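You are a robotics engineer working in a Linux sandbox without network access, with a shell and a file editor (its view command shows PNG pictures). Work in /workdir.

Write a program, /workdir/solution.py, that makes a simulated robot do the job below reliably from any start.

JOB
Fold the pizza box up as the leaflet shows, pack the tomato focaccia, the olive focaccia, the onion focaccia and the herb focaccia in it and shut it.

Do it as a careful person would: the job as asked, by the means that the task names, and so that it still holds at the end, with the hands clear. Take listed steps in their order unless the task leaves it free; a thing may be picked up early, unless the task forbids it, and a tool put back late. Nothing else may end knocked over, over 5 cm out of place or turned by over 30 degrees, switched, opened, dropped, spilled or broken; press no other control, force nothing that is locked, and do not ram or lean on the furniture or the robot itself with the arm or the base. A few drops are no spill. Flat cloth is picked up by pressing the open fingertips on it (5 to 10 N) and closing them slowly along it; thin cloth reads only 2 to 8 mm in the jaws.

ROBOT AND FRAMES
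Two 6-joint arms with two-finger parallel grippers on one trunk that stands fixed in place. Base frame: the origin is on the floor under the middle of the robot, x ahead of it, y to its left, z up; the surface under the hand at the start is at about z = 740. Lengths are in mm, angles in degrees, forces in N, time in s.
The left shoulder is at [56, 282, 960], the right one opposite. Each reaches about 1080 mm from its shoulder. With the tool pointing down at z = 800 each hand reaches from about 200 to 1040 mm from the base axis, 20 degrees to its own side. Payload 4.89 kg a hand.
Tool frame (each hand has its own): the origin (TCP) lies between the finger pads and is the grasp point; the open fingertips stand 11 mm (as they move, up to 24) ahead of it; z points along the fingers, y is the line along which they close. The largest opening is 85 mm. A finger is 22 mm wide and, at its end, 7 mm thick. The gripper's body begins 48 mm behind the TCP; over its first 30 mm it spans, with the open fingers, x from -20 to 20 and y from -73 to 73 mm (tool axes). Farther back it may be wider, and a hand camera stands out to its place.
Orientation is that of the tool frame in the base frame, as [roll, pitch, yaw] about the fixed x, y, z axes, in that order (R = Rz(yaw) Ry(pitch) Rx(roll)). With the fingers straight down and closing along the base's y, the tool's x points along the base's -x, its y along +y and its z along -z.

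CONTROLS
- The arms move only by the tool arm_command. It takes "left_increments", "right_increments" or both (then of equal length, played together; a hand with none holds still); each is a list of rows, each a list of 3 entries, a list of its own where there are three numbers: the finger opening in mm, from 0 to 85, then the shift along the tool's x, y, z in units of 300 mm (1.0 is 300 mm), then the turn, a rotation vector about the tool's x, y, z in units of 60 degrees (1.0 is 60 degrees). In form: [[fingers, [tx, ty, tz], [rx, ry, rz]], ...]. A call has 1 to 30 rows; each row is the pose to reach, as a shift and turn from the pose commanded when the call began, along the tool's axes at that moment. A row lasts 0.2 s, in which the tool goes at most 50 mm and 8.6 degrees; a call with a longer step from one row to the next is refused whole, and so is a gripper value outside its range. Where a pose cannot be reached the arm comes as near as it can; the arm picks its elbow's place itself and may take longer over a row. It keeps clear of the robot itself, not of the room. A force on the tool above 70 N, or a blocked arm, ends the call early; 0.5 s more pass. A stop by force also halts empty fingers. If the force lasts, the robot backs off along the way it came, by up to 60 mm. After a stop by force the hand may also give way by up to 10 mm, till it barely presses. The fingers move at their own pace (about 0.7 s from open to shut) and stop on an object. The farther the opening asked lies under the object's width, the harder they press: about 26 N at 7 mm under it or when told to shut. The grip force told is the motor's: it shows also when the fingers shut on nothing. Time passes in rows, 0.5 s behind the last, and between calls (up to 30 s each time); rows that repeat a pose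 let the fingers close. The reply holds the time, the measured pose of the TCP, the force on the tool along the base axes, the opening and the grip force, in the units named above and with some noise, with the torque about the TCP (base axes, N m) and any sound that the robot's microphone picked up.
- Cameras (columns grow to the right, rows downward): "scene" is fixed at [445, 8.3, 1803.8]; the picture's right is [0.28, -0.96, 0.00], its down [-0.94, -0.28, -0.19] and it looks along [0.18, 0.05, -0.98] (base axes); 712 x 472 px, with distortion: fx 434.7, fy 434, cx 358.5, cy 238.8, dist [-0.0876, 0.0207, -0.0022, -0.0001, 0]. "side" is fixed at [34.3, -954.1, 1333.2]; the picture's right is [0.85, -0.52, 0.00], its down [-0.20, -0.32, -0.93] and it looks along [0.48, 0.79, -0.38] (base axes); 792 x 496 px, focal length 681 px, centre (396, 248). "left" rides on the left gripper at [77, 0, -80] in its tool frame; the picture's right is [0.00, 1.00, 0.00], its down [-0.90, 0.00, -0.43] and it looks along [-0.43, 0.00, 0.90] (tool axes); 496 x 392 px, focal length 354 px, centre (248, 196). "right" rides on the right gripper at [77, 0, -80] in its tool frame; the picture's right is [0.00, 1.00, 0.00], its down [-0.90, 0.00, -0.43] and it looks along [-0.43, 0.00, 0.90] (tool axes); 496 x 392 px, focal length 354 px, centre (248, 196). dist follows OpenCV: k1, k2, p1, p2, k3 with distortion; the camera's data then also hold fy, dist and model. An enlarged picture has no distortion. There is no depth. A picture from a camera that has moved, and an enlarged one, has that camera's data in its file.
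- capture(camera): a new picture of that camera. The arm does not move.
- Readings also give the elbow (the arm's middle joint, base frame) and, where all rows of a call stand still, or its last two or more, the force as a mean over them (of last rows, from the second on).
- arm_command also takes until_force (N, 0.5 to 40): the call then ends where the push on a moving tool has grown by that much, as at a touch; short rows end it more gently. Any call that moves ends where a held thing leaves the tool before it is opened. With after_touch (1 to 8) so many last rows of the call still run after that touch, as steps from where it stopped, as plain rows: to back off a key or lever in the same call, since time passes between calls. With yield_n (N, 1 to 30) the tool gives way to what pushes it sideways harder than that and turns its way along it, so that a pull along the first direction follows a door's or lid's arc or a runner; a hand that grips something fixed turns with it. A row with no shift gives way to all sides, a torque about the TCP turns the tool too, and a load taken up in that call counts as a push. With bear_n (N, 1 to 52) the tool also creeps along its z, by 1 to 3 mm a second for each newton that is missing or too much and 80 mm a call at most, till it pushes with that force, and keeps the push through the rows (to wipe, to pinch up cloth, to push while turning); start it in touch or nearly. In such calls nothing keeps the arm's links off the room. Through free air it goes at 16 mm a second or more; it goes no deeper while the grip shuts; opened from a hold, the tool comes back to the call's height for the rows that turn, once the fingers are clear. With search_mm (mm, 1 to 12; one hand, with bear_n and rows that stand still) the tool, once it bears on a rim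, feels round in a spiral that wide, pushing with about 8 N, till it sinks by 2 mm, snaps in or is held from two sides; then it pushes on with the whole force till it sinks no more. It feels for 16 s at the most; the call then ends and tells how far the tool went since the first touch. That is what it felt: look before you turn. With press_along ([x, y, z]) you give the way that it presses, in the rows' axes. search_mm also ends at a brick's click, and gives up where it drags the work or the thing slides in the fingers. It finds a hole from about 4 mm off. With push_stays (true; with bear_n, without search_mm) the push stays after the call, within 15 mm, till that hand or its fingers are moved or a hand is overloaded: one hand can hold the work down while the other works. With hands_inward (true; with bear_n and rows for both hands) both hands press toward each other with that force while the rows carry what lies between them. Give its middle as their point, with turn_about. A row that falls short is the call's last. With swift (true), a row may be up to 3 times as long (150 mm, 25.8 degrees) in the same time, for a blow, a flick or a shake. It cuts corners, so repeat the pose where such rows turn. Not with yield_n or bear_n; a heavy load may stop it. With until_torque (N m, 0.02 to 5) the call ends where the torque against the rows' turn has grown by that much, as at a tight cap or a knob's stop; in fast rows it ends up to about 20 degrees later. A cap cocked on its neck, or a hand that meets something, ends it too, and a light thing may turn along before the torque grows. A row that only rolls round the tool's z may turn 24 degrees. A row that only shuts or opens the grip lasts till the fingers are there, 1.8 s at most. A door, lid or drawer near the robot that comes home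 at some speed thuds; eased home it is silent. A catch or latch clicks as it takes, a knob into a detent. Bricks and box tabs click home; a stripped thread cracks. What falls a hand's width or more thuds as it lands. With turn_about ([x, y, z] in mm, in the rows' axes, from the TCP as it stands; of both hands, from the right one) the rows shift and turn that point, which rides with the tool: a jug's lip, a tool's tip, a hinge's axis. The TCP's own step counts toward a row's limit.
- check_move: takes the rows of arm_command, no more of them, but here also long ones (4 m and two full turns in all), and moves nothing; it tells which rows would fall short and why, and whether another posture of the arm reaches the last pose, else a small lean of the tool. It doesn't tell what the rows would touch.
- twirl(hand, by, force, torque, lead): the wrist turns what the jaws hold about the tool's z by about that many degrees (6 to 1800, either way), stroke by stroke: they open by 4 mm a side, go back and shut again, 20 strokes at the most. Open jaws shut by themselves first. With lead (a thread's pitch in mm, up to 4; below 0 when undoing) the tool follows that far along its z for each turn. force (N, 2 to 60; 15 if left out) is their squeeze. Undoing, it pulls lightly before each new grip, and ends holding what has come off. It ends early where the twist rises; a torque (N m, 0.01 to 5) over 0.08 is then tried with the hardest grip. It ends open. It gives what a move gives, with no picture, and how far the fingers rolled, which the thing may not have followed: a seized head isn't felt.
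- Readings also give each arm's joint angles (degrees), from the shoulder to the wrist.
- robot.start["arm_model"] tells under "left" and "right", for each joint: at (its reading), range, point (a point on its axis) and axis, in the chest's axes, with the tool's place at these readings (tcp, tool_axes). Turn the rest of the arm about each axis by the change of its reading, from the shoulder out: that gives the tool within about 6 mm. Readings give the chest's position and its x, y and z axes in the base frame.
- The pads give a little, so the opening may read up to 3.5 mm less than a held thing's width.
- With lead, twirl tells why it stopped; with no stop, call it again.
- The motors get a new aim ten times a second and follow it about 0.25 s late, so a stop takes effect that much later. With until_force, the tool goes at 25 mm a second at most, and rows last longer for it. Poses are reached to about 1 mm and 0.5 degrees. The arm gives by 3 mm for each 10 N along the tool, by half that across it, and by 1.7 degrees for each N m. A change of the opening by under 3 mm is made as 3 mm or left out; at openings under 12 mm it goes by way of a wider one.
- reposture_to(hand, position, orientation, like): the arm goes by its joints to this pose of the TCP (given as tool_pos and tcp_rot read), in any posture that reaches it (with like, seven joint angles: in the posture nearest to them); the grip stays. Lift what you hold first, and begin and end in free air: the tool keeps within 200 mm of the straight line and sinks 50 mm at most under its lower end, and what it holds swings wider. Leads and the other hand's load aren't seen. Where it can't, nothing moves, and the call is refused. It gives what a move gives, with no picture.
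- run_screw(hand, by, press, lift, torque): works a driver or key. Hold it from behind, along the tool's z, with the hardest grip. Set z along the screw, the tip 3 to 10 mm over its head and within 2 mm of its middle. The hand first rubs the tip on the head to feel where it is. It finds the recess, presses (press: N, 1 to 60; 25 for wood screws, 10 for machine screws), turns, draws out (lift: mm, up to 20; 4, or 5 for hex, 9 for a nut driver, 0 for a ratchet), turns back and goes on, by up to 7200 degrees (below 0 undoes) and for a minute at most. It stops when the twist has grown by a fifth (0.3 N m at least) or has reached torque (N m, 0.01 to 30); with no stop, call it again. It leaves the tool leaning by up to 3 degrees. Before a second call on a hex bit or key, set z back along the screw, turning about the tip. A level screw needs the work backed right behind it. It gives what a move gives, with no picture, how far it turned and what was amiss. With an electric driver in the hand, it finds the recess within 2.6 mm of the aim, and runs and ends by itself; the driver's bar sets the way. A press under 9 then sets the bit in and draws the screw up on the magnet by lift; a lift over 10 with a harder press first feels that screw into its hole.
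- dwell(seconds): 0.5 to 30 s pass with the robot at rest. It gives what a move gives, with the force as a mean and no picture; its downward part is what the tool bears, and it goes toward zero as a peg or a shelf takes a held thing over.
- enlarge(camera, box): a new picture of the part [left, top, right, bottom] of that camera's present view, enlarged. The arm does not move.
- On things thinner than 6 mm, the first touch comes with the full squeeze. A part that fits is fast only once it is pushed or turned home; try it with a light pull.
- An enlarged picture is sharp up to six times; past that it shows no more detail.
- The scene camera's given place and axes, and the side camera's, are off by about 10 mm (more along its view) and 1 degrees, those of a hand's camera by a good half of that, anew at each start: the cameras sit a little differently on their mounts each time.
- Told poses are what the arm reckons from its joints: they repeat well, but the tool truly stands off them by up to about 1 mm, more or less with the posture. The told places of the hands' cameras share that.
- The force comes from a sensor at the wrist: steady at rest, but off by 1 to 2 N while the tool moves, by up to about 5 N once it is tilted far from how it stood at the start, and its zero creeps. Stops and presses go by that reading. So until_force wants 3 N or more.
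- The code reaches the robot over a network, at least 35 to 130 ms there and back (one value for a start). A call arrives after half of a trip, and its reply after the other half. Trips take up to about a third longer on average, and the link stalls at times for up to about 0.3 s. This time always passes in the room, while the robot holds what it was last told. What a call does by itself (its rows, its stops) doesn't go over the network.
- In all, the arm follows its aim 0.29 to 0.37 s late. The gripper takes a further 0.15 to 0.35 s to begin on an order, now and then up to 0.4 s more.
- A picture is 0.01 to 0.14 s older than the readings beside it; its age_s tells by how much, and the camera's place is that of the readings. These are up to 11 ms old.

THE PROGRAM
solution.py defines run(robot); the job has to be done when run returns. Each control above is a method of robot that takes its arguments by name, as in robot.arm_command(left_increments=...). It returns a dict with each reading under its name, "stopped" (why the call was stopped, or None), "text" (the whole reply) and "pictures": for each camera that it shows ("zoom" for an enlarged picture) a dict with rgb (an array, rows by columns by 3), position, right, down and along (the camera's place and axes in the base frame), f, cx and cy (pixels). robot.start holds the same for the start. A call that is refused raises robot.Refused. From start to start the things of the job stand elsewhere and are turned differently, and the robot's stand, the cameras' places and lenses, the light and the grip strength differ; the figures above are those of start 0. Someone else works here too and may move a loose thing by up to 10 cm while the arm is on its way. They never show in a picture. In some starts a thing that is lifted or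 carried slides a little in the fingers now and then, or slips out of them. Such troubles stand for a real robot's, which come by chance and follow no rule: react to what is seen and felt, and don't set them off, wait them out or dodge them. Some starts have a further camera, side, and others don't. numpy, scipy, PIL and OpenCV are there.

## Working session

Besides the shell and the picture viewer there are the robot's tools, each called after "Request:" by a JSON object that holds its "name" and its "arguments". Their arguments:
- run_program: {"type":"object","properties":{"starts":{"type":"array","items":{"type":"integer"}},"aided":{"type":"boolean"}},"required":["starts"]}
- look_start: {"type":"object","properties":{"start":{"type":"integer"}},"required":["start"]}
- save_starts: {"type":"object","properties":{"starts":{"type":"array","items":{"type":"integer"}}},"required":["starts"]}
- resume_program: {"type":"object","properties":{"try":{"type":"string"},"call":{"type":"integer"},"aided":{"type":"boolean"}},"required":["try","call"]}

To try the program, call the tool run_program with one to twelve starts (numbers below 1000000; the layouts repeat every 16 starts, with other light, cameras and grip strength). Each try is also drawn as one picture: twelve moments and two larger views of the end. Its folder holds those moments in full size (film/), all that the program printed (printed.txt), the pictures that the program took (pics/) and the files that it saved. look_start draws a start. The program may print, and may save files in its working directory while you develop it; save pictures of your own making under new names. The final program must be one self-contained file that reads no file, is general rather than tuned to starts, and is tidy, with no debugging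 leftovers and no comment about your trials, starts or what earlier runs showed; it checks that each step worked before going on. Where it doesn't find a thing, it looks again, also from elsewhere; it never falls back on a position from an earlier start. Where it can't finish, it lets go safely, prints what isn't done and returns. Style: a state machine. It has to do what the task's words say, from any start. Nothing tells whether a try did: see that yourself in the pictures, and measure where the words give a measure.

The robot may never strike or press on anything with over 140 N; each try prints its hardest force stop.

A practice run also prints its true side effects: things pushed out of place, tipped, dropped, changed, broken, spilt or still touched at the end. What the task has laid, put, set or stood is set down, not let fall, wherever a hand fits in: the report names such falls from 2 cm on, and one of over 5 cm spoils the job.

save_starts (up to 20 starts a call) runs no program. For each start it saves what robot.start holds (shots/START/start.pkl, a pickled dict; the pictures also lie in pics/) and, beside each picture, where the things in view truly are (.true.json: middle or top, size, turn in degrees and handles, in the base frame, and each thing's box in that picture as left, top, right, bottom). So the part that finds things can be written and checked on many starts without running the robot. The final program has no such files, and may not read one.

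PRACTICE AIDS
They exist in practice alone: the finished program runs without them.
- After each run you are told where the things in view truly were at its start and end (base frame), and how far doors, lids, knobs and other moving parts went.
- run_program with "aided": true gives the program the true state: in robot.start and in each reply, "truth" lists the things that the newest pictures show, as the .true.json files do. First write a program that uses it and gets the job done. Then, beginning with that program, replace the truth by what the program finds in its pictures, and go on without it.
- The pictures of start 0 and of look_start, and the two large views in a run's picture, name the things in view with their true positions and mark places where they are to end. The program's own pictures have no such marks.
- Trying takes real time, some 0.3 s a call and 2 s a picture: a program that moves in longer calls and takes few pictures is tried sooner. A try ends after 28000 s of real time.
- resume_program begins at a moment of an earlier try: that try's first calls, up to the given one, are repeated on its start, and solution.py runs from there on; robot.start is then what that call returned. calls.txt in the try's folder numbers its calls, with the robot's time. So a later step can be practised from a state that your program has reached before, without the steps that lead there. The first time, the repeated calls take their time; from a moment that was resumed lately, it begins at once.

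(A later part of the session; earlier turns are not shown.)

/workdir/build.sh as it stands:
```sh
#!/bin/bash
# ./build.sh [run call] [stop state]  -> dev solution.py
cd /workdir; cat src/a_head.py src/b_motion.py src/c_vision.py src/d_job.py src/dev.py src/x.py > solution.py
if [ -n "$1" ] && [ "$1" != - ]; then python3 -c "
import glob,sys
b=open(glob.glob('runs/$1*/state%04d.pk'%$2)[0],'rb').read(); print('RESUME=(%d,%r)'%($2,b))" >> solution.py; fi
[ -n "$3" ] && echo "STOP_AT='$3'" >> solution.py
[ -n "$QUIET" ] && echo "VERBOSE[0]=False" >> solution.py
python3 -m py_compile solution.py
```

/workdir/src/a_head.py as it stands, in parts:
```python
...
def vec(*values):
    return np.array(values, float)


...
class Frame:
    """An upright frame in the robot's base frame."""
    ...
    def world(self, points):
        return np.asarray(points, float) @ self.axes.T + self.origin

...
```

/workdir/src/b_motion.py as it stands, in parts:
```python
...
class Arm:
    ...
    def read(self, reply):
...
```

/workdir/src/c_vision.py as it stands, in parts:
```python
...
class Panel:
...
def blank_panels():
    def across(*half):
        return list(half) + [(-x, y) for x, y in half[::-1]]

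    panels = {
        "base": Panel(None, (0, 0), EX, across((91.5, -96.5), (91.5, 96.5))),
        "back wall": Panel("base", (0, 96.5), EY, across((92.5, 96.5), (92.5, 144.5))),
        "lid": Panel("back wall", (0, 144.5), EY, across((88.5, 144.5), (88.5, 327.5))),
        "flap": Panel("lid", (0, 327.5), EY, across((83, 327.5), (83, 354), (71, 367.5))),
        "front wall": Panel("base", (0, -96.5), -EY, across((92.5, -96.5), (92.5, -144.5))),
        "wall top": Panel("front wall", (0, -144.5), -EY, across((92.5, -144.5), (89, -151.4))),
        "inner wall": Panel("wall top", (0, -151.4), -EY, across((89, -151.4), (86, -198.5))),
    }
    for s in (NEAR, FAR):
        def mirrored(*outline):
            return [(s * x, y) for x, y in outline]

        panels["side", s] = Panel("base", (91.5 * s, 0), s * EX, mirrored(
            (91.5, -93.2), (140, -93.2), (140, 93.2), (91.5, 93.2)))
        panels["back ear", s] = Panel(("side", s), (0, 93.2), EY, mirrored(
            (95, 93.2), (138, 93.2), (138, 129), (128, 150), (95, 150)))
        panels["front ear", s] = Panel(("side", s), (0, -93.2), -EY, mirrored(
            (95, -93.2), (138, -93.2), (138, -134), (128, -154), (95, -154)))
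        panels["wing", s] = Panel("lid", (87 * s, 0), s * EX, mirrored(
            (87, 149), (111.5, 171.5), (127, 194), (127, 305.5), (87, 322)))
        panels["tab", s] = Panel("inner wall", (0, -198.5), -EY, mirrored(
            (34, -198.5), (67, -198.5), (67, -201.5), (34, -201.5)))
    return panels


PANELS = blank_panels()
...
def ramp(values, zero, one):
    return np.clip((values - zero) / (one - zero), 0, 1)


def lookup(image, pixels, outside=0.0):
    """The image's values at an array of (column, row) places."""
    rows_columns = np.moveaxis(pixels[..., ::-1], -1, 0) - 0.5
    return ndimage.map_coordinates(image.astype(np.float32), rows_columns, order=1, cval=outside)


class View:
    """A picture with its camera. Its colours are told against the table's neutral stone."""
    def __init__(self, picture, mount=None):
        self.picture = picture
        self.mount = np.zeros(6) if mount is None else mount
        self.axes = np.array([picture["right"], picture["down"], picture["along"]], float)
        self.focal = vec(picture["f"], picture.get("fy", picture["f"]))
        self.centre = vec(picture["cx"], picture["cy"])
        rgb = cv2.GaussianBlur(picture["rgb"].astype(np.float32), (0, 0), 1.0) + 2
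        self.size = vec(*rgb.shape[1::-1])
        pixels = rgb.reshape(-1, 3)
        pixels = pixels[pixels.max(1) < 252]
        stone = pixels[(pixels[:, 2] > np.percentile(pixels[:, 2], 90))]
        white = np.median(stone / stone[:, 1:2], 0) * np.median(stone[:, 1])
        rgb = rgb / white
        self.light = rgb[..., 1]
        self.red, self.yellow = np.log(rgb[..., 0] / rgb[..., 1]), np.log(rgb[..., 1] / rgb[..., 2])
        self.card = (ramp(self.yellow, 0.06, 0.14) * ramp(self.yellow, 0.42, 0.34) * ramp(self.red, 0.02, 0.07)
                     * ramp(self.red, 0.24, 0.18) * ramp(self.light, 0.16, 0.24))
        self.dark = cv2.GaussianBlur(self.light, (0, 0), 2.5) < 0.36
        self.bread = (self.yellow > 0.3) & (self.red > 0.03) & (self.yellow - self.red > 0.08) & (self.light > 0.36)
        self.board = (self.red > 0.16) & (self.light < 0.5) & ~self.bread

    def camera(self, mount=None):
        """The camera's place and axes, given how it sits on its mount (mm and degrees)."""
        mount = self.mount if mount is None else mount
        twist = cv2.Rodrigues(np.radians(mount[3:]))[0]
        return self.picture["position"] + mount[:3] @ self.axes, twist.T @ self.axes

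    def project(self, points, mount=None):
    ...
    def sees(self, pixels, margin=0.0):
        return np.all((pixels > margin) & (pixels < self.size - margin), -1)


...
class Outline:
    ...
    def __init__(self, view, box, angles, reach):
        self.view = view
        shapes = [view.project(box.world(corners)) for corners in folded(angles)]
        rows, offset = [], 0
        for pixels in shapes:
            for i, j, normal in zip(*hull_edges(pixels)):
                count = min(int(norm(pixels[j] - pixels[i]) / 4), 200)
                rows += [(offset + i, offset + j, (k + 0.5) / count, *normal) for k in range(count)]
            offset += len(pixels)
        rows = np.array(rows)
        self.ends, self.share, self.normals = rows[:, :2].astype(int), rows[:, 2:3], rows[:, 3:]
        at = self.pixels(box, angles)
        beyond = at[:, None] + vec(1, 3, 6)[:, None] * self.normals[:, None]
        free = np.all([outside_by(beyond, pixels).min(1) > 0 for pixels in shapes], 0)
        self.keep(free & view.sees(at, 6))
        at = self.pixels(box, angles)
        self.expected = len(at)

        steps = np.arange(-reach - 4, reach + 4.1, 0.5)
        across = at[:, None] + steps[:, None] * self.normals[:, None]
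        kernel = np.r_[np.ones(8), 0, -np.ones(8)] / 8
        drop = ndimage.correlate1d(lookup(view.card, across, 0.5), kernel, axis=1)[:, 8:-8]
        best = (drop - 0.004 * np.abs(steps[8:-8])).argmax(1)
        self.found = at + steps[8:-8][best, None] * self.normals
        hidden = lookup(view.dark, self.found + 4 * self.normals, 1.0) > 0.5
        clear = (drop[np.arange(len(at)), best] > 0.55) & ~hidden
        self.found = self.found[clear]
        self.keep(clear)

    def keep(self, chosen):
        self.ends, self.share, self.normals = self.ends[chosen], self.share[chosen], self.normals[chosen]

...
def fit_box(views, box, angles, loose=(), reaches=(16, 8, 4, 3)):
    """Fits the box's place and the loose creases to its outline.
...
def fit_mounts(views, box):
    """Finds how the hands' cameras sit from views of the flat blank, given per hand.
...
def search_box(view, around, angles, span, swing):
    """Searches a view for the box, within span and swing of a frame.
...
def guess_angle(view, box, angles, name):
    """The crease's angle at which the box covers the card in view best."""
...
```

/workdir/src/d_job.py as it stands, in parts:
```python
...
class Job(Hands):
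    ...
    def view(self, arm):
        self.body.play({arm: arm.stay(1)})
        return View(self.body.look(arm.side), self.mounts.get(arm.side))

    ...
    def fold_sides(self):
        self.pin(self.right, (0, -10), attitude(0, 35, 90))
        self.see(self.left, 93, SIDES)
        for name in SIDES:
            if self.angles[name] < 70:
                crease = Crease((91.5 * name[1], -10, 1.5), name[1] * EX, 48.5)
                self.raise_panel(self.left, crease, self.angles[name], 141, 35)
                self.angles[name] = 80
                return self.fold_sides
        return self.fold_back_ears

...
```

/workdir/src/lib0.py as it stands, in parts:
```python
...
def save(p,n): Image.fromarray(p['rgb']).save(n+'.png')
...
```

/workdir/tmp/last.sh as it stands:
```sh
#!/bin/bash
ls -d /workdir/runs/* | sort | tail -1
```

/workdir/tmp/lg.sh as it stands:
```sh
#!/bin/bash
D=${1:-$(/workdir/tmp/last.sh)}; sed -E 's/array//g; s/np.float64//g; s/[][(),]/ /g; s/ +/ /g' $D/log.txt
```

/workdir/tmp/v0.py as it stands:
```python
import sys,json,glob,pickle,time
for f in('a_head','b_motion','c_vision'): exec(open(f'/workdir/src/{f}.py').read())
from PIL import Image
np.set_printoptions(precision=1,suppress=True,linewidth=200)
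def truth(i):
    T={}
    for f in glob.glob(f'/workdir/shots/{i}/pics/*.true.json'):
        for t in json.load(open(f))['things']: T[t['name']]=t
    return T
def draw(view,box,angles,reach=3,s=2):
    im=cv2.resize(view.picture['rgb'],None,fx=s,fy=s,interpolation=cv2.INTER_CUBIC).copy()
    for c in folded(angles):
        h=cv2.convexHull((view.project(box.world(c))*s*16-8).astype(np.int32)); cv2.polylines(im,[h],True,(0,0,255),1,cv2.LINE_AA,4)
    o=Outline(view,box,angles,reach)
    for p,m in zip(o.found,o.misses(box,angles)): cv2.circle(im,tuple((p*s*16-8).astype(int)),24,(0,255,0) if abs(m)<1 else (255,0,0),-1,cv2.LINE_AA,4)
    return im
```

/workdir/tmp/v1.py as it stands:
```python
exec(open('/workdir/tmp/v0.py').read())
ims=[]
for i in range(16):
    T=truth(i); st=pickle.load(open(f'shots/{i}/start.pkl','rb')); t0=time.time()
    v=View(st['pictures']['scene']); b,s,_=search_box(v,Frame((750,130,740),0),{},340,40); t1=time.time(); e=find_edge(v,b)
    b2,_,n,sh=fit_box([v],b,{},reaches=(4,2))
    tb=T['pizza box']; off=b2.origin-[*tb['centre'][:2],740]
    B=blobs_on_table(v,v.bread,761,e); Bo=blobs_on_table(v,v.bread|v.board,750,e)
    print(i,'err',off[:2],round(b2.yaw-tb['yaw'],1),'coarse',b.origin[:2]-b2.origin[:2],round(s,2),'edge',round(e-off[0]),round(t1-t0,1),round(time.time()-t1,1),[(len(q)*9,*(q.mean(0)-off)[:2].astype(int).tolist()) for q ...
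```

```bash
cd /workdir; for d in $(ls -d runs/* | tail -3); do echo $d; tmp/lg.sh $d | cut -c1-160; done
```

```text
runs/035_start1
== survey @0 t=0
== calibrate @3 t=4
 cal {'right': 0.8 2.8 -6.3 -0.5 0.3 0.2 'left': -0.4 -4.9 -1.5 -0.5 0.1 -0. } 621.5 51.6 740. 11.7 0.67 621.0 51.0 741.0 12.0
== place_blank @24 t=31
 #27 see1 165 0.64 moved 0.2 0.2 0.1 err 0.7 0.8 -0.1 | 
 #28 goal 588.3 90. 740. -33.4 38.2 0. 11.9 | |
 #32 moved? 0.7 0.7 -4. 4. 0. | | L -0.1 39.7 12.1 F 0. 0. 0. 
== place_blank @34 t=47
 #38 see2 165 0.64 moved 0.9 -7.4 -0.9 err -0.3 0.9 -0.1 | 
 #39 goal 588.3 90. 740. -2.4 7.1 0. 10.9 | |
== place_blank @47 t=75
 #51 see3 165 0.64 moved 4.1 0.4 1.4 err -0.3 0.5 0.4 | 
 #52 goal 588.3 90. 740. -8.4 6.5 0. 1.4 | |
== fold_sides @52 t=81
 #56 see4 166 0.65 moved 0.1 -0.4 0.0 err -0.2 0.2 0.4 nS=-1 0 fS=0 0 | 
 #62 pried 4.6 | nS=41 | L -134.4 -9.1 27.2 F -14.1 1. 4.4 
 #66 over 141 | nB=-8 nS=139 nF=-8 | L -54.3 25.3 33.9 F -2.4 1. 6. 
== fold_sides @67 t=117
 #71 see5 178 0.74 moved 4.9 0.2 -0.4 err -0.2 0.5 -0.0 nS=82 82 fS=-0 0 | nB=-1 nS=82 nF=-1
 #76 pried 0.8 | fS=40 | L 138.1 -9.3 31.1 F 14.5 -0.5 4.2 
 #80 over 141 | fB=-10 fS=139 fF=-10 | L 54.5 25.2 33.6 F 2.2 0.2 5.8 
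== fold_sides @81 t=152
 #85 see6 132 0.6 moved -0.8 -1.5 0.1 err 1. -1. 0.1 nS=82 82 fS=83 82 | fB=-1 fS=82 fF=-1
runs/035_start2
== survey @0 t=0
== calibrate @3 t=4
 cal {'right': -6.4 -3.5 -8.8 0.3 0.1 -0. 'left': -2.1 -5.1 -7.3 -0.3 -0.2 0.1 } 838.3 133.3 740. 14.8 0.82 837.0 134.0 741.0 15.0
== place_blank @24 t=37
 #27 see1 185 0.73 moved -0.9 -0.1 0.0 err 0.4 -1. -0.2 | 
 #28 goal 740.4 120. 740. -97. -13. 0. 14.8 | |
 #32 moved? 0.8 0.8 0. 4. 0. | | L -0. 40.1 12.2 F 0. 0. 0. 
== place_blank @34 t=55
 STOP stopped in row 3 left hand : the held thing left the tool; the commanded pose is now the measured one
 #39 see2 177 0.69 moved 1.6 -3.7 -2.1 err -0.1 -0.1 -0.3 | 
 #40 goal 740.4 125. 740. -2.5 8.1 0. 12.7 | |
== place_blank @50 t=93
 #54 see3 163 0.63 moved 4.8 0.7 1.5 err -0.2 -0.2 0.5 | 
 #55 goal 740.4 105. 740. -9.4 -12.8 0. 1.5 | |
== fold_sides @55 t=98
 #59 see4 172 0.67 moved 0.4 -0.2 -0.0 err 0.2 -0.3 0.5 nS=2 0 fS=-1 0 | 
 #65 pried 3.6 | nS=41 | L -135.1 -9.7 27.4 F -14.2 0.9 4.1 
 #70 over 141 | nB=-5 nS=137 nF=-5 | L -54. 25.1 34. F -0.5 0.4 6.6 
== fold_sides @71 t=136
 #75 see5 161 0.66 moved 4.6 -0.1 -0.3 err -0.2 -0.3 0.1 nS=64 64 fS=-1 0 | nB=-1 nS=64 nF=-1
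 #81 over 141 | nB=-5 nS=137 nF=-5 | L -53.8 25.1 34.1 F 0. 2.5 6. 
== fold_sides @82 t=166
 #86 see6 165 0.67 moved -0. -0. 0.0 err 0.8 -0.4 0.2 nS=66 66 fS=-1 0 | nB=-1 nS=66 nF=-1
 #92 over 141 | nB=-6 nS=137 nF=-6 | L -53.6 25.5 33.9 F 0.6 1.8 6.7 
== fold_sides @93 t=195
 #97 see7 165 0.68 moved -0. 0.3 0.0 err 0.8 -0.1 0.2 nS=69 69 fS=-1 0 | nB=-1 nS=69 nF=-1
 #103 over 141 | nB=-4 nS=137 nF=-4 | L -53.6 24.9 34.3 F 1.6 0.8 8.2 
== fold_sides @104 t=224
 #108 see8 158 0.65 moved -0.2 0.1 0.0 err 0.6 0. 0.2 nS=69 69 fS=-1 0 | nB=-1 nS=69 nF=-1
 #114 over 141 | nB=-6 nS=138 nF=-6 | L -53.9 25.7 33.7 F -0.5 3.2 6.6 
== fold_sides @115 t=254
 #119 see9 164 0.67 moved 0.2 -0.1 0.0 err 0.9 -0. 0.2 nS=69 69 fS=-1 0 | nB=-1 nS=69 nF=-1
 #125 over 141 | nB=-6 nS=138 nF=-6 | L -53.5 25.3 33.8 F 0.3 1.1 7.6 
== fold_sides @126 t=283
 #130 see10 160 0.66 moved -0.1 0. 0.0 err 0.8 -1. 0.2 nS=71 71 fS=-1 0 | nB=-1 nS=71 nF=-1
 #135 pried 1.8 | fS=42 | L 136.7 -9.1 31.2 F 14. 0.5 4.2 
 #140 over 141 | fB=-5 fS=137 fF=-5 | L 54.2 25.4 34.1 F -1.7 1.5 8. 
== fold_sides @141 t=320
 #145 see11 148 0.65 moved -0.8 0.7 0.2 err 1. -0.3 0.5 nS=71 71 fS=82 81 | fB=-1 fS=81 fF=-1
runs/035_start8
== survey @0 t=0
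== calibrate @3 t=4
 cal {'right': 7.2 -3.5 3.6 0.5 0.3 0.1 'left': -7.3 -2.1 10.5 -0.2 -0.2 -0. } 796.9 -1.4 740. -12.0 0.77 797.0 -2.0 741.0 -12.0
== place_blank @24 t=36
 #27 see1 193 0.75 moved 0.2 0.5 -0.1 err 0.2 1. -0.1 | 
 #28 goal 735.6 90. 740. -61.6 91. 0. -12.1 | |
 #32 moved? 0.8 0.8 0. 4. 0. | | L 0.5 40. 11.7 F 0. 0. 0. 
== place_blank @34 t=54
 #38 see2 153 0.64 moved 5.5 -15.2 -2.4 err -0.2 -0. -0.6 | 
 #39 goal 735.6 90. 740. -2.2 16. 0. -14.6 | |
 #43 moved? 0.8 0.8 -4. 8. 0. | | L -0.3 40.4 12. F 0. 0. 0. 
== place_blank @45 t=71
 #49 see3 185 0.72 moved -0.1 -1.5 -0.2 err 0.1 0.5 0.3 | 
 #50 goal 735.6 90. 740. 0.5 1.5 0. -14.7 | |
== place_blank @58 t=101
 #62 see4 187 0.73 moved -3.5 1. -1.2 err 0.1 -0.1 -0.2 | 
 #63 goal 735.6 90. 740. 6.5 0.1 0. -1.2 | |
== fold_sides @63 t=106
 #67 see5 193 0.75 moved 0.7 0.1 -0.1 err 0.8 -0. -0.3 nS=2 0 fS=-1 0 | 
 #73 pried 3.5 | nS=42 | L -134.7 -10. 27.7 F -13.5 1.5 4.2 
 #78 over 141 | nS=140 nB=-12 nF=-12 | L -54.1 24.7 33.6 F -2.2 -2. 7.2 
== fold_sides @79 t=144
 #83 see6 155 0.66 moved 5.1 -0.6 -0.1 err 0.9 0.3 -0.4 nS=81 83 fS=-1 0 | nS=83 nB=-1 nF=-1
 #88 pried 1.0 | fS=4 | L 131.8 -9.4 27.1 F 0.5 -0.3 -0.8 
 #92 pried 2.2 | fS=44 | L 136.2 -9.7 31. F 11.6 0.2 3.7 
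 #97 over 141 | fS=140 fF=-11 fB=-11 | L 54. 24.8 33.8 F -1.1 -0.6 9.5 
== fold_sides @98 t=186
 #102 see7 121 0.49 moved -3. -3.1 -0.2 err -1.2 -3.7 -0.6 nS=110 83 fS=82 83 | fS=83 fF=-1 fB=-1
 #105 see8 123 0.5 moved -3.2 -3.1 -0.2 err -1.4 -3.7 -0.6 nS=110 83 fS=81 83 | 
 #108 see9 136 0.5 moved -2.2 1.3 0.2 err -0.3 0.7 -0.2 nS=118 83 fS=83 83 | 
 #112 see10 129 0.47 moved -2.3 1.4 0.2 err -0.4 0.8 -0.2 nS=119 83 fS=82 83 | 
Traceback most recent call last :
 File "solution.py" line 1341 in run
 state=state 
 File "solution.py" line 1064 in fold_sides
 self.see self.left 93 SIDES 
 ~~~~~~~~^^^^^^^^^^^^^^^^^^^^^^
 File "solution.py" line 947 in see
 raise Trouble "the box does not look as it should" 
<run_path>.Trouble: the box does not look as it should
```

```bash
cd /workdir && cat >> tmp/v0.py <<'EOF'
def load(run,k):
    f=glob.glob(f'/workdir/runs/{run}*/{k:02d}_*.pkl')[0]; d=pickle.load(open(f,'rb'))
    v=View(d['pic'],d['mount']) if 'pic' in d else None
    return d,v,(Frame(*d['box']) if 'box' in d else None)
LONG={('side',-1):'left side',('side',1):'right side',('back ear',-1):'left back ear',('back ear',1):'right back ear',('front ear',-1):'left front ear',('front ear',1):'right front ear',('wing',-1):'left lid wing',('wing',1):'right lid wing','flap':'lid flap'}
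def tangles(d): return {n:d['truth']['pizza box '+LONG.get(n,n)]['now'] for n in PANELS if 'pizza box '+str(LONG.get(n,n)) in d['truth']}
def tbox(d): b=d['truth']['pizza box']; return Frame((*b['centre'][:2],740),b['yaw'])
def grey(a,s=2): return cv2.resize(np.repeat((np.clip(a,0,1)*255).astype(np.uint8)[...,None],3,2),None,fx=s,fy=s)
EOF
cat > tmp/v4.py <<'EOF'
exec(open('/workdir/tmp/v0.py').read())
rows=[]
for run,k in(('035_start8',7),('035_start2',5)):
    d,v,b=load(run,k); A=tangles(d); b,A2,n,sh=fit_box([v],tbox(d),A,reaches=(4,3))
    rows.append(np.hstack([draw(v,b,A),grey(v.card)]))
    for r in(20,60): print(v.red[r,100:400:50].round(2).tolist(),v.yellow[r,100:400:50].round(2).tolist())
    np.set_printoptions(precision=2)
    print(v.red[150,0:130:8],v.yellow[150,0:130:8],v.red[150,-130::8],v.yellow[150,-130::8],sep='\n')
Image.fromarray(np.vstack(rows)).resize((1488,1176)).save('tmp/m.png')
EOF
python3 tmp/v4.py
```

```text
[0.11999999731779099, 0.12999999523162842, 0.12999999523162842, 0.14000000059604645, 0.14000000059604645, 0.14000000059604645] [0.20999999344348907, 0.1899999976158142, 0.1899999976158142, 0.2199999988079071, 0.23999999463558197, 0.25]
[0.2199999988079071, 0.11999999731779099, 0.11999999731779099, 0.14000000059604645, 0.12999999523162842, 0.12999999523162842] [0.3100000023841858, 0.1899999976158142, 0.17000000178813934, 0.1899999976158142, 0.20999999344348907, 0.1899999976158142]
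[-0.01 -0.02 -0.01  0.08  0.04  0.02 -0.02 -0.05 -0.03  0.14  0.23  0.25  0.21  0.23  0.21  0.22  0.21]
[-0.04 -0.04 -0.03  0.01  0.02 -0.02 -0.04 -0.05 -0.05  0.05  0.16  0.24  0.35  0.35  0.35  0.33  0.37]
[ 0.13  0.12  0.13  0.16  0.17  0.17  0.16  0.14  0.03 -0.    0.    0.   -0.    0.    0.    0.01 -0.01]
[ 0.21  0.23  0.19  0.26  0.23  0.24  0.23  0.21  0.03 -0.    0.   -0.   -0.01  0.    0.01  0.01 -0.01]
[0.10999999940395355, 0.11999999731779099, 0.11999999731779099, 0.14000000059604645, 0.14000000059604645, 0.14000000059604645] [0.1899999976158142, 0.20000000298023224, 0.20999999344348907, 0.23999999463558197, 0.23999999463558197, 0.25]
[-0.009999999776482582, 0.10999999940395355, 0.11999999731779099, 0.12999999523162842, 0.12999999523162842, 0.14000000059604645] [-0.019999999552965164, 0.1899999976158142, 0.20000000298023224, 0.2199999988079071, 0.23000000417232513, 0.2199999988079071]
[-0.04 -0.03  0.05 -0.01  0.01 -0.04 -0.04 -0.04  0.06  0.2   0.27  0.13  0.15  0.15  0.15  0.15  0.16]
[-0.06 -0.06  0.03 -0.04 -0.01 -0.05 -0.06 -0.05  0.03  0.14  0.2   0.22  0.26  0.25  0.24  0.25  0.25]
[ 0.12  0.13  0.12  0.12  0.12  0.12  0.12  0.12  0.12  0.11  0.    0.    0.   -0.   -0.    0.    0.  ]
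[ 0.19  0.2   0.18  0.19  0.19  0.19  0.18  0.19  0.18  0.19  0.01 -0.01  0.01  0.    0.01  0.01  0.01]
```

View /workdir/tmp/m.png

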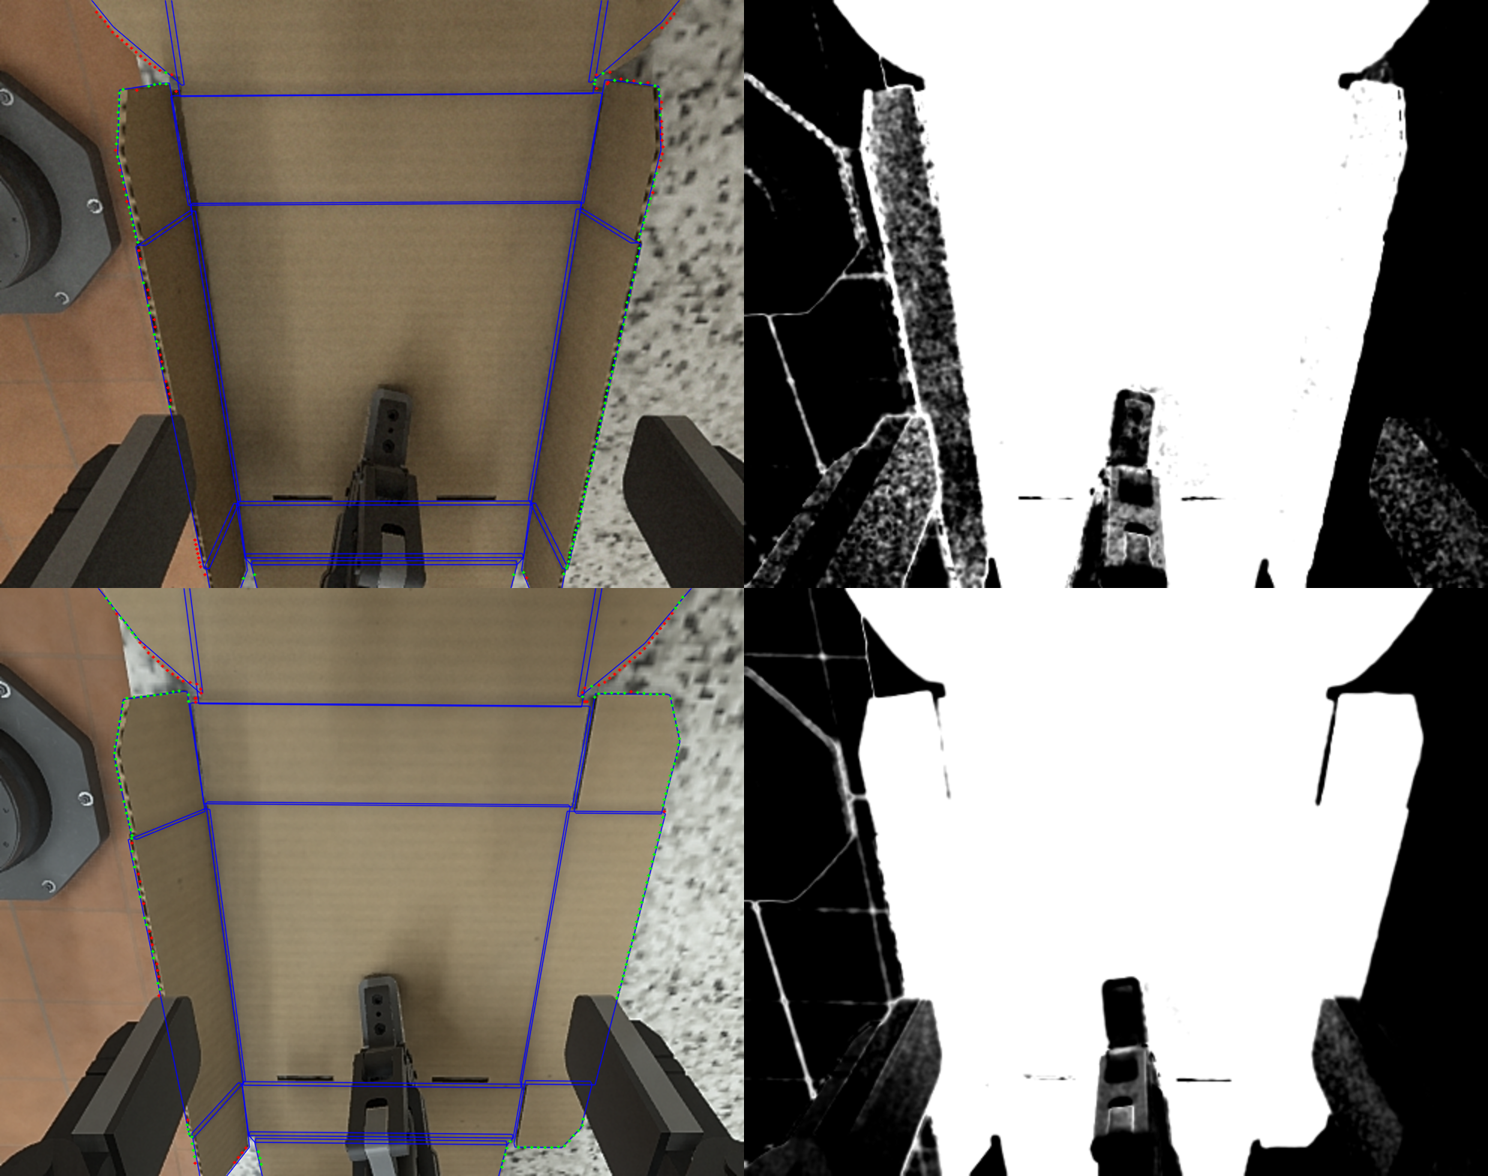

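```bash
cd /workdir && python3 - <<'EOF'
p='src/c_vision.py'; s=open(p).read()
a=s.index("        self.card = (ramp("); b=s.index("    def camera(self")
s=s[:a]+'''        warm, ochre = rgb[..., 0] - rgb[..., 2], rgb[..., 1] - rgb[..., 2]
        self.card = ramp(warm, 0.05, 0.12) * ramp(self.yellow - self.red, -0.02, 0.03) * ramp(ochre, 0.24, 0.2)
        self.dark = (cv2.GaussianBlur(self.light, (0, 0), 2.5) < 0.36) & (cv2.GaussianBlur(warm, (0, 0), 2.5) < 0.07)
        self.bread = (ochre > 0.16) & (self.yellow > 0.28) & (self.red > 0.03) & (self.yellow - self.red > 0.04)
        self.board = (self.red > 0.16) & (self.yellow - self.red < 0.04) & (self.light < 0.5)

'''+s[b:]
open(p,'w').write(s)
EOF
cat > tmp/v5.py <<'EOF'
exec(open('/workdir/tmp/v0.py').read())
acc=[]
for run in('035_start8','035_start2','035_start1'):
    d,_,b=load(run,0); V={s:[View(p) for p in d['pics'][s]] for s in d['pics']}
    m,b,sh=fit_mounts(V,search_box(V['left'][0],b,{},60,5)[0]); print(m,b.origin,b.yaw,sh)
    X,Y=np.meshgrid(np.arange(60,150,.25),np.arange(120,380,.25),indexing='ij')
    for v in V['left']:
        for sx in(1,-1):
            px=v.project(b.world(np.stack([sx*X,Y,0*X+2],-1))); c=lookup(v.card,px); w=v.sees(px,3)&(lookup(v.dark,px)<.5)
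            acc.append(np.where(w,c,np.nan))
M=np.nanmedian(acc,0)
for y in(150,152,155,160,165,170,175,180,185,190,195,200,300,305,308,312,316,320,322,324,326,330,340,350,354,358,362,366):
    col=M[:,int((y-120)*4)]; print(y,60+np.argmax(col<.5)/4,end='; ')
print([120+(400+np.argmax(M[int((x-60)*4),400:]<.5))/4 for x in(60,65,70)],[120+np.argmax(M[int((x-60)*4)]<.5)/4 for x in(100,110,120,127,130,134,136)])
EOF
python3 tmp/v5.py 2>&1 | grep -v Warn
```

```text
{'right': array([ 7.2, -3.3,  5. ,  0.6,  0.3,  0.1]), 'left': array([-7.6, -1. , 11.5,  0. , -0.2, -0.1])} [796.6  -1.4 740. ] -12.031633552581386 0.7852112676056338
{'right': array([-6. , -3.3, -7.4,  0.4, -0. ,  0.1]), 'left': array([-1.7, -4.2, -5.8, -0.2, -0.2,  0.1])} [837.8 132.9 740. ] 14.733863228842129 0.8083623693379791
{'right': array([ 1. ,  2.9, -5.4, -0.5,  0.3,  0.2]), 'left': array([-0.3, -3.9, -0.8, -0.3,  0.1,  0. ])} [621.4  51.5 740. ] 11.667978695606921 0.6790123456790124
150 88.5; 152 90.5; 155 98.5; 160 105.0; 165 109.5; 170 113.5; 175 116.5; 180 120.0; 185 122.75; 190 125.0; 195 127.25; 200 127.75; 300 128.25; 305 127.75; 308 123.5; 312 114.0; 316 104.75; 320 93.5; 322 89.75; 324 88.5; 326 88.5; 330 83.5; 340 79.75; 350 76.75; 354 75.75; 358 74.0; 362 73.25; 366 71.75; [np.float64(369.0), np.float64(369.0), np.float64(368.0)] [np.float64(149.75), np.float64(150.25), np.float64(150.0), np.float64(149.75), np.float64(146.0), np.float64(138.25), np.float64(134.5)]
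```

```bash
cd /workdir && python3 - <<'EOF'
p='src/c_vision.py'; s=open(p).read()
s=s.replace("(87, 149), (111.5, 171.5), (127, 194), (127, 305.5), (87, 322)","(87, 150.5), (98, 155), (109, 165), (119.5, 180), (127, 196), (127, 306), (87, 322.5)")
s=s.replace("across((83, 327.5), (83, 354), (71, 367.5))","across((83, 327.5), (71, 368))")
s=s.replace('''        self.keep(free & view.sees(at, 6))
''','''        hidden = lookup(view.dark, at[:, None] + vec(-5, 0, 5)[:, None] * self.normals[:, None]).max(1) > 0.5
        self.keep(free & view.sees(at, 6) & ~hidden)
''')
open(p,'w').write(s)
p='src/d_job.py'; s=open(p).read()
s=s.replace("self.angles[name] < 70:\n                crease","self.angles[name] < 60:\n                crease")
open(p,'w').write(s)
EOF
cat > tmp/v6.py <<'EOF'
exec(open('/workdir/tmp/v0.py').read())
for pat in sys.argv[1:]:
  for f in sorted(glob.glob(f'/workdir/runs/{pat}*/*_see.pkl')):
    d=pickle.load(open(f,'rb')); v=View(d['pic'],d['mount']); b=Frame(*d['box']); A=dict(d['angles'])
    if not d['loose']: continue
    for n in d['loose']: A[n]=guess_angle(v,b,A,n)
    b,A,n,sh=fit_box([v],b,A,d['loose']); T=tangles(d)
    print(f[14:-8],n,round(sh,2),(b.origin-tbox(d).origin)[:2],round(b.yaw-tbox(d).yaw,1),*[f'{A[x]:.0f}/{T.get(x,-99):.0f}' for x in d['loose']])
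EOF
python3 tmp/v5.py 2>&1 | head -3; python3 tmp/v6.py 035_start8; python3 tmp/v1.py | cut -c1-70 | head -16;  ./build.sh
```

```text
{'right': array([ 7.4, -3.4,  5.3,  0.6,  0.3,  0.1]), 'left': array([-7.6, -0.5, 11.3,  0.1, -0.2, -0. ])} [796.6  -1.4 740. ] -12.077261288306957 0.952
{'right': array([-5.9, -3.8, -6.8,  0.3, -0. ,  0. ]), 'left': array([-1.8, -3.9, -6. , -0.1, -0.2,  0.1])} [837.8 133.1 740. ] 14.704564463309419 0.9624060150375939
{'right': array([ 0.7,  3. , -5.2, -0.5,  0.3,  0.2]), 'left': array([-0.4, -3.2, -1. , -0.2,  0.1, -0. ])} [621.5  51.7 740. ] 11.689318084863597 0.890625
035_start8/05 219 0.94 [0.3 0.1] -0.2 1/0 1/0
035_start8/06 201 0.93 [0.6 0.6] -0.4 82/83 1/0
035_start8/07 176 0.89 [ 0.6 -0. ] -0.3 82/83 84/83
035_start8/08 168 0.86 [ 0.4 -0.1] -0.3 82/83 83/83
035_start8/09 210 0.88 [0.4 0.2] -0.3 83/83 83/83
035_start8/10 208 0.87 [0.3 0.2] -0.3 83/83 83/83
0 err [-3.3  5. ] 0.6 coarse [6.3 7. ] 0.8 edge 481 1.4 0.2 [(3537, 59
1 err [-0.7 -2.4] 0.1 coarse [-2.3  1.4] 0.95 edge 477 0.7 0.1 [(2439,
2 err [ -2.5 -12.4] 0.3 coarse [-0.5  4.4] 0.94 edge 630 0.8 0.1 [(270
3 err [-4.2 -3.7] -0.3 coarse [0.2 5.7] 0.98 edge 579 0.7 0.1 [(117, 7
4 err [-4.8 30.6] 0.5 coarse [-1.2 10.4] 0.97 edge 622 0.8 0.1 [(3492,
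5 err [-13.8  25.2] 0.4 coarse [-0.2 -1.2] 0.98 edge 578 0.8 0.1 [(117
6 err [ 7.2 -6.6] -0.2 coarse [-0.2  3.6] 0.81 edge 478 0.7 0.1 [(117,
7 err [ 6.5 40.3] -1.1 coarse [ 2.5 -4.3] 0.97 edge 577 0.7 0.1 [(909,
8 err [-8.6 -2.6] 1.0 coarse [ 1.6 -1.4] 0.98 edge 627 0.8 0.1 [(3564,
9 err [ -8.9 -20.8] 0.1 coarse [1.9 1.8] 0.94 edge 529 1.0 0.2 [(3447,
10 err [-12.4  17.2] -0.6 coarse [ 2.4 -4.2] 0.98 edge 576 0.9 0.1 [(3
11 err [8.4 7.1] 0.3 coarse [-0.4  2.9] 0.96 edge 630 0.9 0.1 [(3177, 
12 err [-7.4 -4.2] -0.8 coarse [-2.6  5.2] 0.97 edge 578 1.0 0.2 [(339
13 err [ 8.6 10.5] -0.7 coarse [-0.6  3.5] 0.97 edge 628 0.8 0.1 [(206
14 err [4.4 3.6] -1.0 coarse [-1.4  4.4] 0.96 edge 630 0.8 0.1 [(3258,
15 err [ -7.5 -19.8] -0.5 coarse [-1.5  3.8] 0.91 edge 635 0.8 0.1 [(3
```

Request:
{"name": "run_program", "arguments": {"starts": [2,4,6], "aided": true}}

```text
start 2: the program ran to its end; ended at 387 s after 202 calls; force stops 0; side effects: pizza carton is still touched; picture: runs/036_start2/film.png
truly, at the start (base frame, mm): pizza box middle [837.0, 134.0, 741.0], turned 15.0 degrees; tomato focaccia middle [765.0, -355.0, 760.0], turned -25.0 degrees; pizza box inside top [836.0, 135.0, 743.0], turned 15.0 degrees; olive focaccia middle [795.0, -280.0, 760.0], turned -31.0 degrees; onion focaccia middle [840.0, -214.0, 760.0], turned -25.0 degrees; herb focaccia middle [871.0, -139.0, 760.0], turned -31.0 degrees; pizza box left back ear middle [695.0, 221.0, 741.0], turned to 0.0 degrees (shut 90.0, open 0.0); pizza box left side middle [725.0, 104.0, 741.0], turned to 0.0 degrees (shut 90.0, open 0.0); pizza box back wall middle [806.0, 250.0, 741.0], turned to -0.0 degrees (shut 90.0, open 0.0); pizza box left lid wing middle [674.0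, 339.0, 741.0], turned to 0.0 degrees (shut 90.0, open 0.0); pizza box left front ear middle [756.0, -14.0, 741.0], turned to -0.0 degrees (shut 90.0, open 0.0); pizza box lid middle [777.0, 362.0, 741.0], turned to 0.0 degrees (shut 90.0, open 0.0); pizza box front wall middle [867.0, 17.0, 741.0], turned to -0.0 degrees (shut 90.0, open 0.0); focaccia board middle [818.0, -247.0, 745.0], turned -28.0 degrees; pizza box wall top middle [874.0, -10.0, 741.0], turned to -0.0 degrees (shut 90.0, open 0.0); pizza box right back ear middle [918.0, 279.0, 741.0], turned to 0.0 degrees (shut 90.0, open 0.0)
truly, at the end (base frame, mm): pizza box middle [753.0, 119.0, 741.0], turned 0.0 degrees; tomato focaccia middle [765.0, -355.0, 760.0], turned -25.0 degrees; pizza box inside top [752.0, 121.0, 743.0], turned 0.0 degrees; olive focaccia middle [795.0, -280.0, 760.0], turned -31.0 degrees; onion focaccia middle [840.0, -214.0, 760.0], turned -25.0 degrees; herb focaccia middle [871.0, -139.0, 760.0], turned -31.0 degrees; pizza box back wall middle [752.0, 240.0, 742.0], turned to 0.1 degrees (shut 90.0, open 0.0); pizza box right back ear middle [823.0, 214.0, 771.0], turned to 88.0 degrees (shut 90.0, open 0.0); pizza box left back ear middle [681.0, 214.0, 771.0], turned to 85.7 degrees (shut 90.0, open 0.0); pizza box right side middle [850.0, 120.0, 765.0], turned to 75.7 degrees (shut 90.0, open 0.0); pizza box left side middle [656.0, 118.0, 765.0], turned to 76.8 degrees (shut 90.0, open 0.0); pizza box right front ear middle [823.0, 23.0, 772.0], turned to 83.4 degrees (shut 90.0, open 0.0); pizza box left front ear middle [685.0, 22.0, 771.0], turned to 83.1 degrees (shut 90.0, open 0.0); pizza box front wall middle [753.0, -2.0, 741.0], turned to -0.0 degrees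 (shut 90.0, open 0.0); pizza box lid middle [751.0, 355.0, 742.0], turned to -0.1 degrees (shut 90.0, open 0.0); pizza box wall top middle [754.0, -29.0, 742.0], turned to 0.5 degrees (shut 90.0, open 0.0)
truly, parts that move: pizza box left back ear turns from 90 (shut) to 0 (open) degrees: 0 at the start, -5.6 to 146.6 on the way, 85.7 at the end; pizza box left side turns from 90 (shut) to 0 (open) degrees: 0 at the start, 0 to 137.2 on the way, 76.8 at the end; pizza box back wall turns from 90 (shut) to 0 (open) degrees: -0 at the start, -0 to 0.3 on the way, 0.1 at the end; pizza box left lid wing turns from 90 (shut) to 0 (open) degrees: 0 at the start, -0.5 to 0 on the way, -0.1 at the end; pizza box left front ear turns from 90 (shut) to 0 (open) degrees: -0 at the start, -5.6 to 140.9 on the way, 83.1 at the end; pizza box lid turns from 90 (shut) to 0 (open) degrees: 0 at the start, -0.3 to 0 on the way, -0.1 at the end; pizza box front wall turns from 90 (shut) to 0 (open) degrees: -0 at the start, -0 to 0.1 on the way, -0 at the end; pizza box wall top turns from 90 (shut) to 0 (open) degrees: -0 at the start, -0 to 15.1 on the way, 0.5 at the end

start 4: the program ran to its end; ended at 335 s after 215 calls; force stops 0; side effects: none; picture: runs/036_start4/film.png
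truly, at the start (base frame, mm): pizza box middle [764.0, 229.0, 741.0], turned 1.0 degrees; tomato focaccia middle [983.0, -279.0, 760.0], turned 46.0 degrees; pizza box inside top [764.0, 231.0, 743.0], turned 1.0 degrees; olive focaccia middle [923.0, -226.0, 760.0], turned 40.0 degrees; onion focaccia middle [874.0, -161.0, 760.0], turned 46.0 degrees; herb focaccia middle [814.0, -108.0, 760.0], turned 40.0 degrees; pizza box left side middle [649.0, 226.0, 741.0], turned to 0.0 degrees (shut 90.0, open 0.0); pizza box left front ear middle [652.0, 104.0, 741.0], turned to -0.0 degrees (shut 90.0, open 0.0); pizza box left back ear middle [646.0, 346.0, 741.0], turned to 0.0 degrees (shut 90.0, open 0.0); pizza box front wall middle [768.0, 109.0, 741.0], turned to -0.0 degrees (shut 90.0, open 0.0); pizza box back wall middle [761.0, 350.0, 741.0], turned to -0.0 degrees (shut 90.0, open 0.0); pizza box left lid wing middle [652.0, 466.0, 741.0], turned to 0.0 degrees (shut 90.0, open 0.0); pizza box wall top middle [768.0, 81.0, 741.0], turned to -0.0 degrees (shut 90.0, open 0.0); pizza box inner wall middle [769.0, 54.0, 741.0], turned to 0.0 degrees (shut 90.0, open 0.0); pizza box lid middle [758.0, 465.0, 741.0], turned to 0.0 degrees (shut 90.0, open 0.0); pizza box right side middle [880.0, 232.0, 741.0], turned to 0.0 degrees (shut 90.0, open 0.0)
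truly, at the end (base frame, mm): pizza box middle [764.0, 229.0, 741.0], turned 1.0 degrees; tomato focaccia middle [983.0, -279.0, 760.0], turned 46.0 degrees; pizza box inside top [764.0, 231.0, 743.0], turned 1.0 degrees; olive focaccia middle [923.0, -226.0, 760.0], turned 40.0 degrees; onion focaccia middle [874.0, -161.0, 760.0], turned 46.0 degrees; herb focaccia middle [814.0, -108.0, 760.0], turned 40.0 degrees; pizza box left back ear middle [646.0, 346.0, 741.0], turned to 0.0 degrees (shut 90.0, open 0.0); pizza box back wall middle [761.0, 350.0, 741.0], turned to -0.0 degrees (shut 90.0, open 0.0); pizza box left lid wing middle [652.0, 466.0, 741.0], turned to 0.0 degrees (shut 90.0, open 0.0); pizza box lid middle [758.0, 465.0, 741.0], turned to 0.0 degrees (shut 90.0, open 0.0); pizza box left side middle [649.0, 226.0, 741.0], turned to 0.0 degrees (shut 90.0, open 0.0); pizza box right back ear middle [877.0, 352.0, 741.0], turned to 0.0 degrees (shut 90.0, open 0.0); pizza box right lid wing middle [864.0, 471.0, 741.0], turned to 0.0 degrees (shut 90.0, open 0.0); pizza box right side middle [880.0, 232.0, 741.0], turned to 0.0 degrees (shut 90.0, open 0.0); pizza box lid flap middle [755.0, 576.0, 741.0], turned to 0.0 degrees (shut 90.0, open 0.0); pizza box left front ear middle [652.0, 104.0, 741.0], turned to -0.0 degrees (shut 90.0, open 0.0)
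truly, parts that move: pizza box left side turns from 90 (shut) to 0 (open) degrees: 0 at the start, 0 to 0 on the way, 0 at the end; pizza box left front ear turns from 90 (shut) to 0 (open) degrees: -0 at the start, -0 to -0 on the way, -0 at the end; pizza box left back ear turns from 90 (shut) to 0 (open) degrees: 0 at the start, 0 to 0 on the way, 0 at the end; pizza box front wall turns from 90 (shut) to 0 (open) degrees: -0 at the start, -0 to -0 on the way, -0 at the end; pizza box back wall turns from 90 (shut) to 0 (open) degrees: -0 at the start, -0 to -0 on the way, -0 at the end; pizza box left lid wing turns from 90 (shut) to 0 (open) degrees: 0 at the start, 0 to 0 on the way, 0 at the end; pizza box wall top turns from 90 (shut) to 0 (open) degrees: -0 at the start, -0 to -0 on the way, -0 at the end; pizza box inner wall turns from 90 (shut) to 0 (open) degrees: 0 at the start, 0 to 0 on the way, 0 at the end

start 6: the program ran to its end; ended at 388 s after 212 calls; force stops 0; side effects: pizza carton is still touched; picture: runs/036_start6/film.png
truly, at the start (base frame, mm): pizza box middle [627.0, 121.0, 741.0], turned -3.0 degrees; tomato focaccia middle [767.0, -153.0, 760.0], turned -168.0 degrees; pizza box inside top [627.0, 123.0, 743.0], turned -3.0 degrees; olive focaccia middle [787.0, -231.0, 760.0], turned -174.0 degrees; onion focaccia middle [792.0, -311.0, 760.0], turned -168.0 degrees; herb focaccia middle [812.0, -389.0, 760.0], turned -174.0 degrees; pizza box left side middle [512.0, 126.0, 741.0], turned to 0.0 degrees (shut 90.0, open 0.0); pizza box left back ear middle [518.0, 247.0, 741.0], turned to 0.0 degrees (shut 90.0, open 0.0); pizza box back wall middle [633.0, 242.0, 741.0], turned to -0.0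 degrees (shut 90.0, open 0.0); pizza box left front ear middle [506.0, 4.0, 741.0], turned to -0.0 degrees (shut 90.0, open 0.0); pizza box front wall middle [621.0, 0.0, 741.0], turned to -0.0 degrees (shut 90.0, open 0.0); pizza box left lid wing middle [533.0, 365.0, 741.0], turned to 0.0 degrees (shut 90.0, open 0.0); pizza box wall top middle [620.0, -27.0, 741.0], turned to -0.0 degrees (shut 90.0, open 0.0); pizza box right side middle [743.0, 115.0, 741.0], turned to 0.0 degrees (shut 90.0, open 0.0); pizza box lid middle [638.0, 357.0, 741.0], turned to 0.0 degrees (shut 90.0, open 0.0); pizza box right back ear middle [748.0, 236.0, 741.0], turned to 0.0 degrees (shut 90.0, open 0.0)
truly, at the end (base frame, mm): pizza box middle [595.0, 96.0, 741.0], turned -1.0 degrees; tomato focaccia middle [767.0, -153.0, 760.0], turned -168.0 degrees; pizza box inside top [595.0, 98.0, 743.0], turned -1.0 degrees; olive focaccia middle [787.0, -231.0, 760.0], turned -174.0 degrees; onion focaccia middle [792.0, -311.0, 760.0], turned -168.0 degrees; herb focaccia middle [812.0, -389.0, 760.0], turned -174.0 degrees; pizza box back wall middle [597.0, 217.0, 741.0], turned to 0.0 degrees (shut 90.0, open 0.0); pizza box right back ear middle [667.0, 189.0, 771.0], turned to 88.0 degrees (shut 90.0, open 0.0); pizza box left back ear middle [526.0, 192.0, 771.0], turned to 87.8 degrees (shut 90.0, open 0.0); pizza box right side middle [691.0, 94.0, 765.0], turned to 77.9 degrees (shut 90.0, open 0.0); pizza box left side middle [498.0, 98.0, 765.0], turned to 77.3 degrees (shut 90.0, open 0.0); pizza box right front ear middle [661.0, -1.0, 771.0], turned to 84.3 degrees (shut 90.0, open 0.0); pizza box left front ear middle [524.0, 1.0, 771.0], turned to 83.5 degrees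 (shut 90.0, open 0.0); pizza box front wall middle [592.0, -24.0, 741.0], turned to -0.0 degrees (shut 90.0, open 0.0); pizza box lid middle [599.0, 333.0, 741.0], turned to -0.0 degrees (shut 90.0, open 0.0); pizza box wall top middle [592.0, -52.0, 742.0], turned to 0.3 degrees (shut 90.0, open 0.0)
truly, parts that move: pizza box left side turns from 90 (shut) to 0 (open) degrees: 0 at the start, 0 to 139.5 on the way, 77.3 at the end; pizza box left back ear turns from 90 (shut) to 0 (open) degrees: 0 at the start, -10.4 to 148.4 on the way, 87.8 at the end; pizza box back wall turns from 90 (shut) to 0 (open) degrees: -0 at the start, -0 to -0 on the way, 0 at the end; pizza box left front ear turns from 90 (shut) to 0 (open) degrees: -0 at the start, -10.5 to 141.4 on the way, 83.5 at the end; pizza box front wall turns from 90 (shut) to 0 (open) degrees: -0 at the start, -0 to 0.1 on the way, -0 at the end; pizza box left lid wing turns from 90 (shut) to 0 (open) degrees: 0 at the start, 0 to 0 on the way, 0 at the end; pizza box wall top turns from 90 (shut) to 0 (open) degrees: -0 at the start, -0 to 15.2 on the way, 0.3 at the end; pizza box right side turns from 90 (shut) to 0 (open) degrees: 0 at the start, 0 to 139.3 on the way, 77.9 at the end
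```

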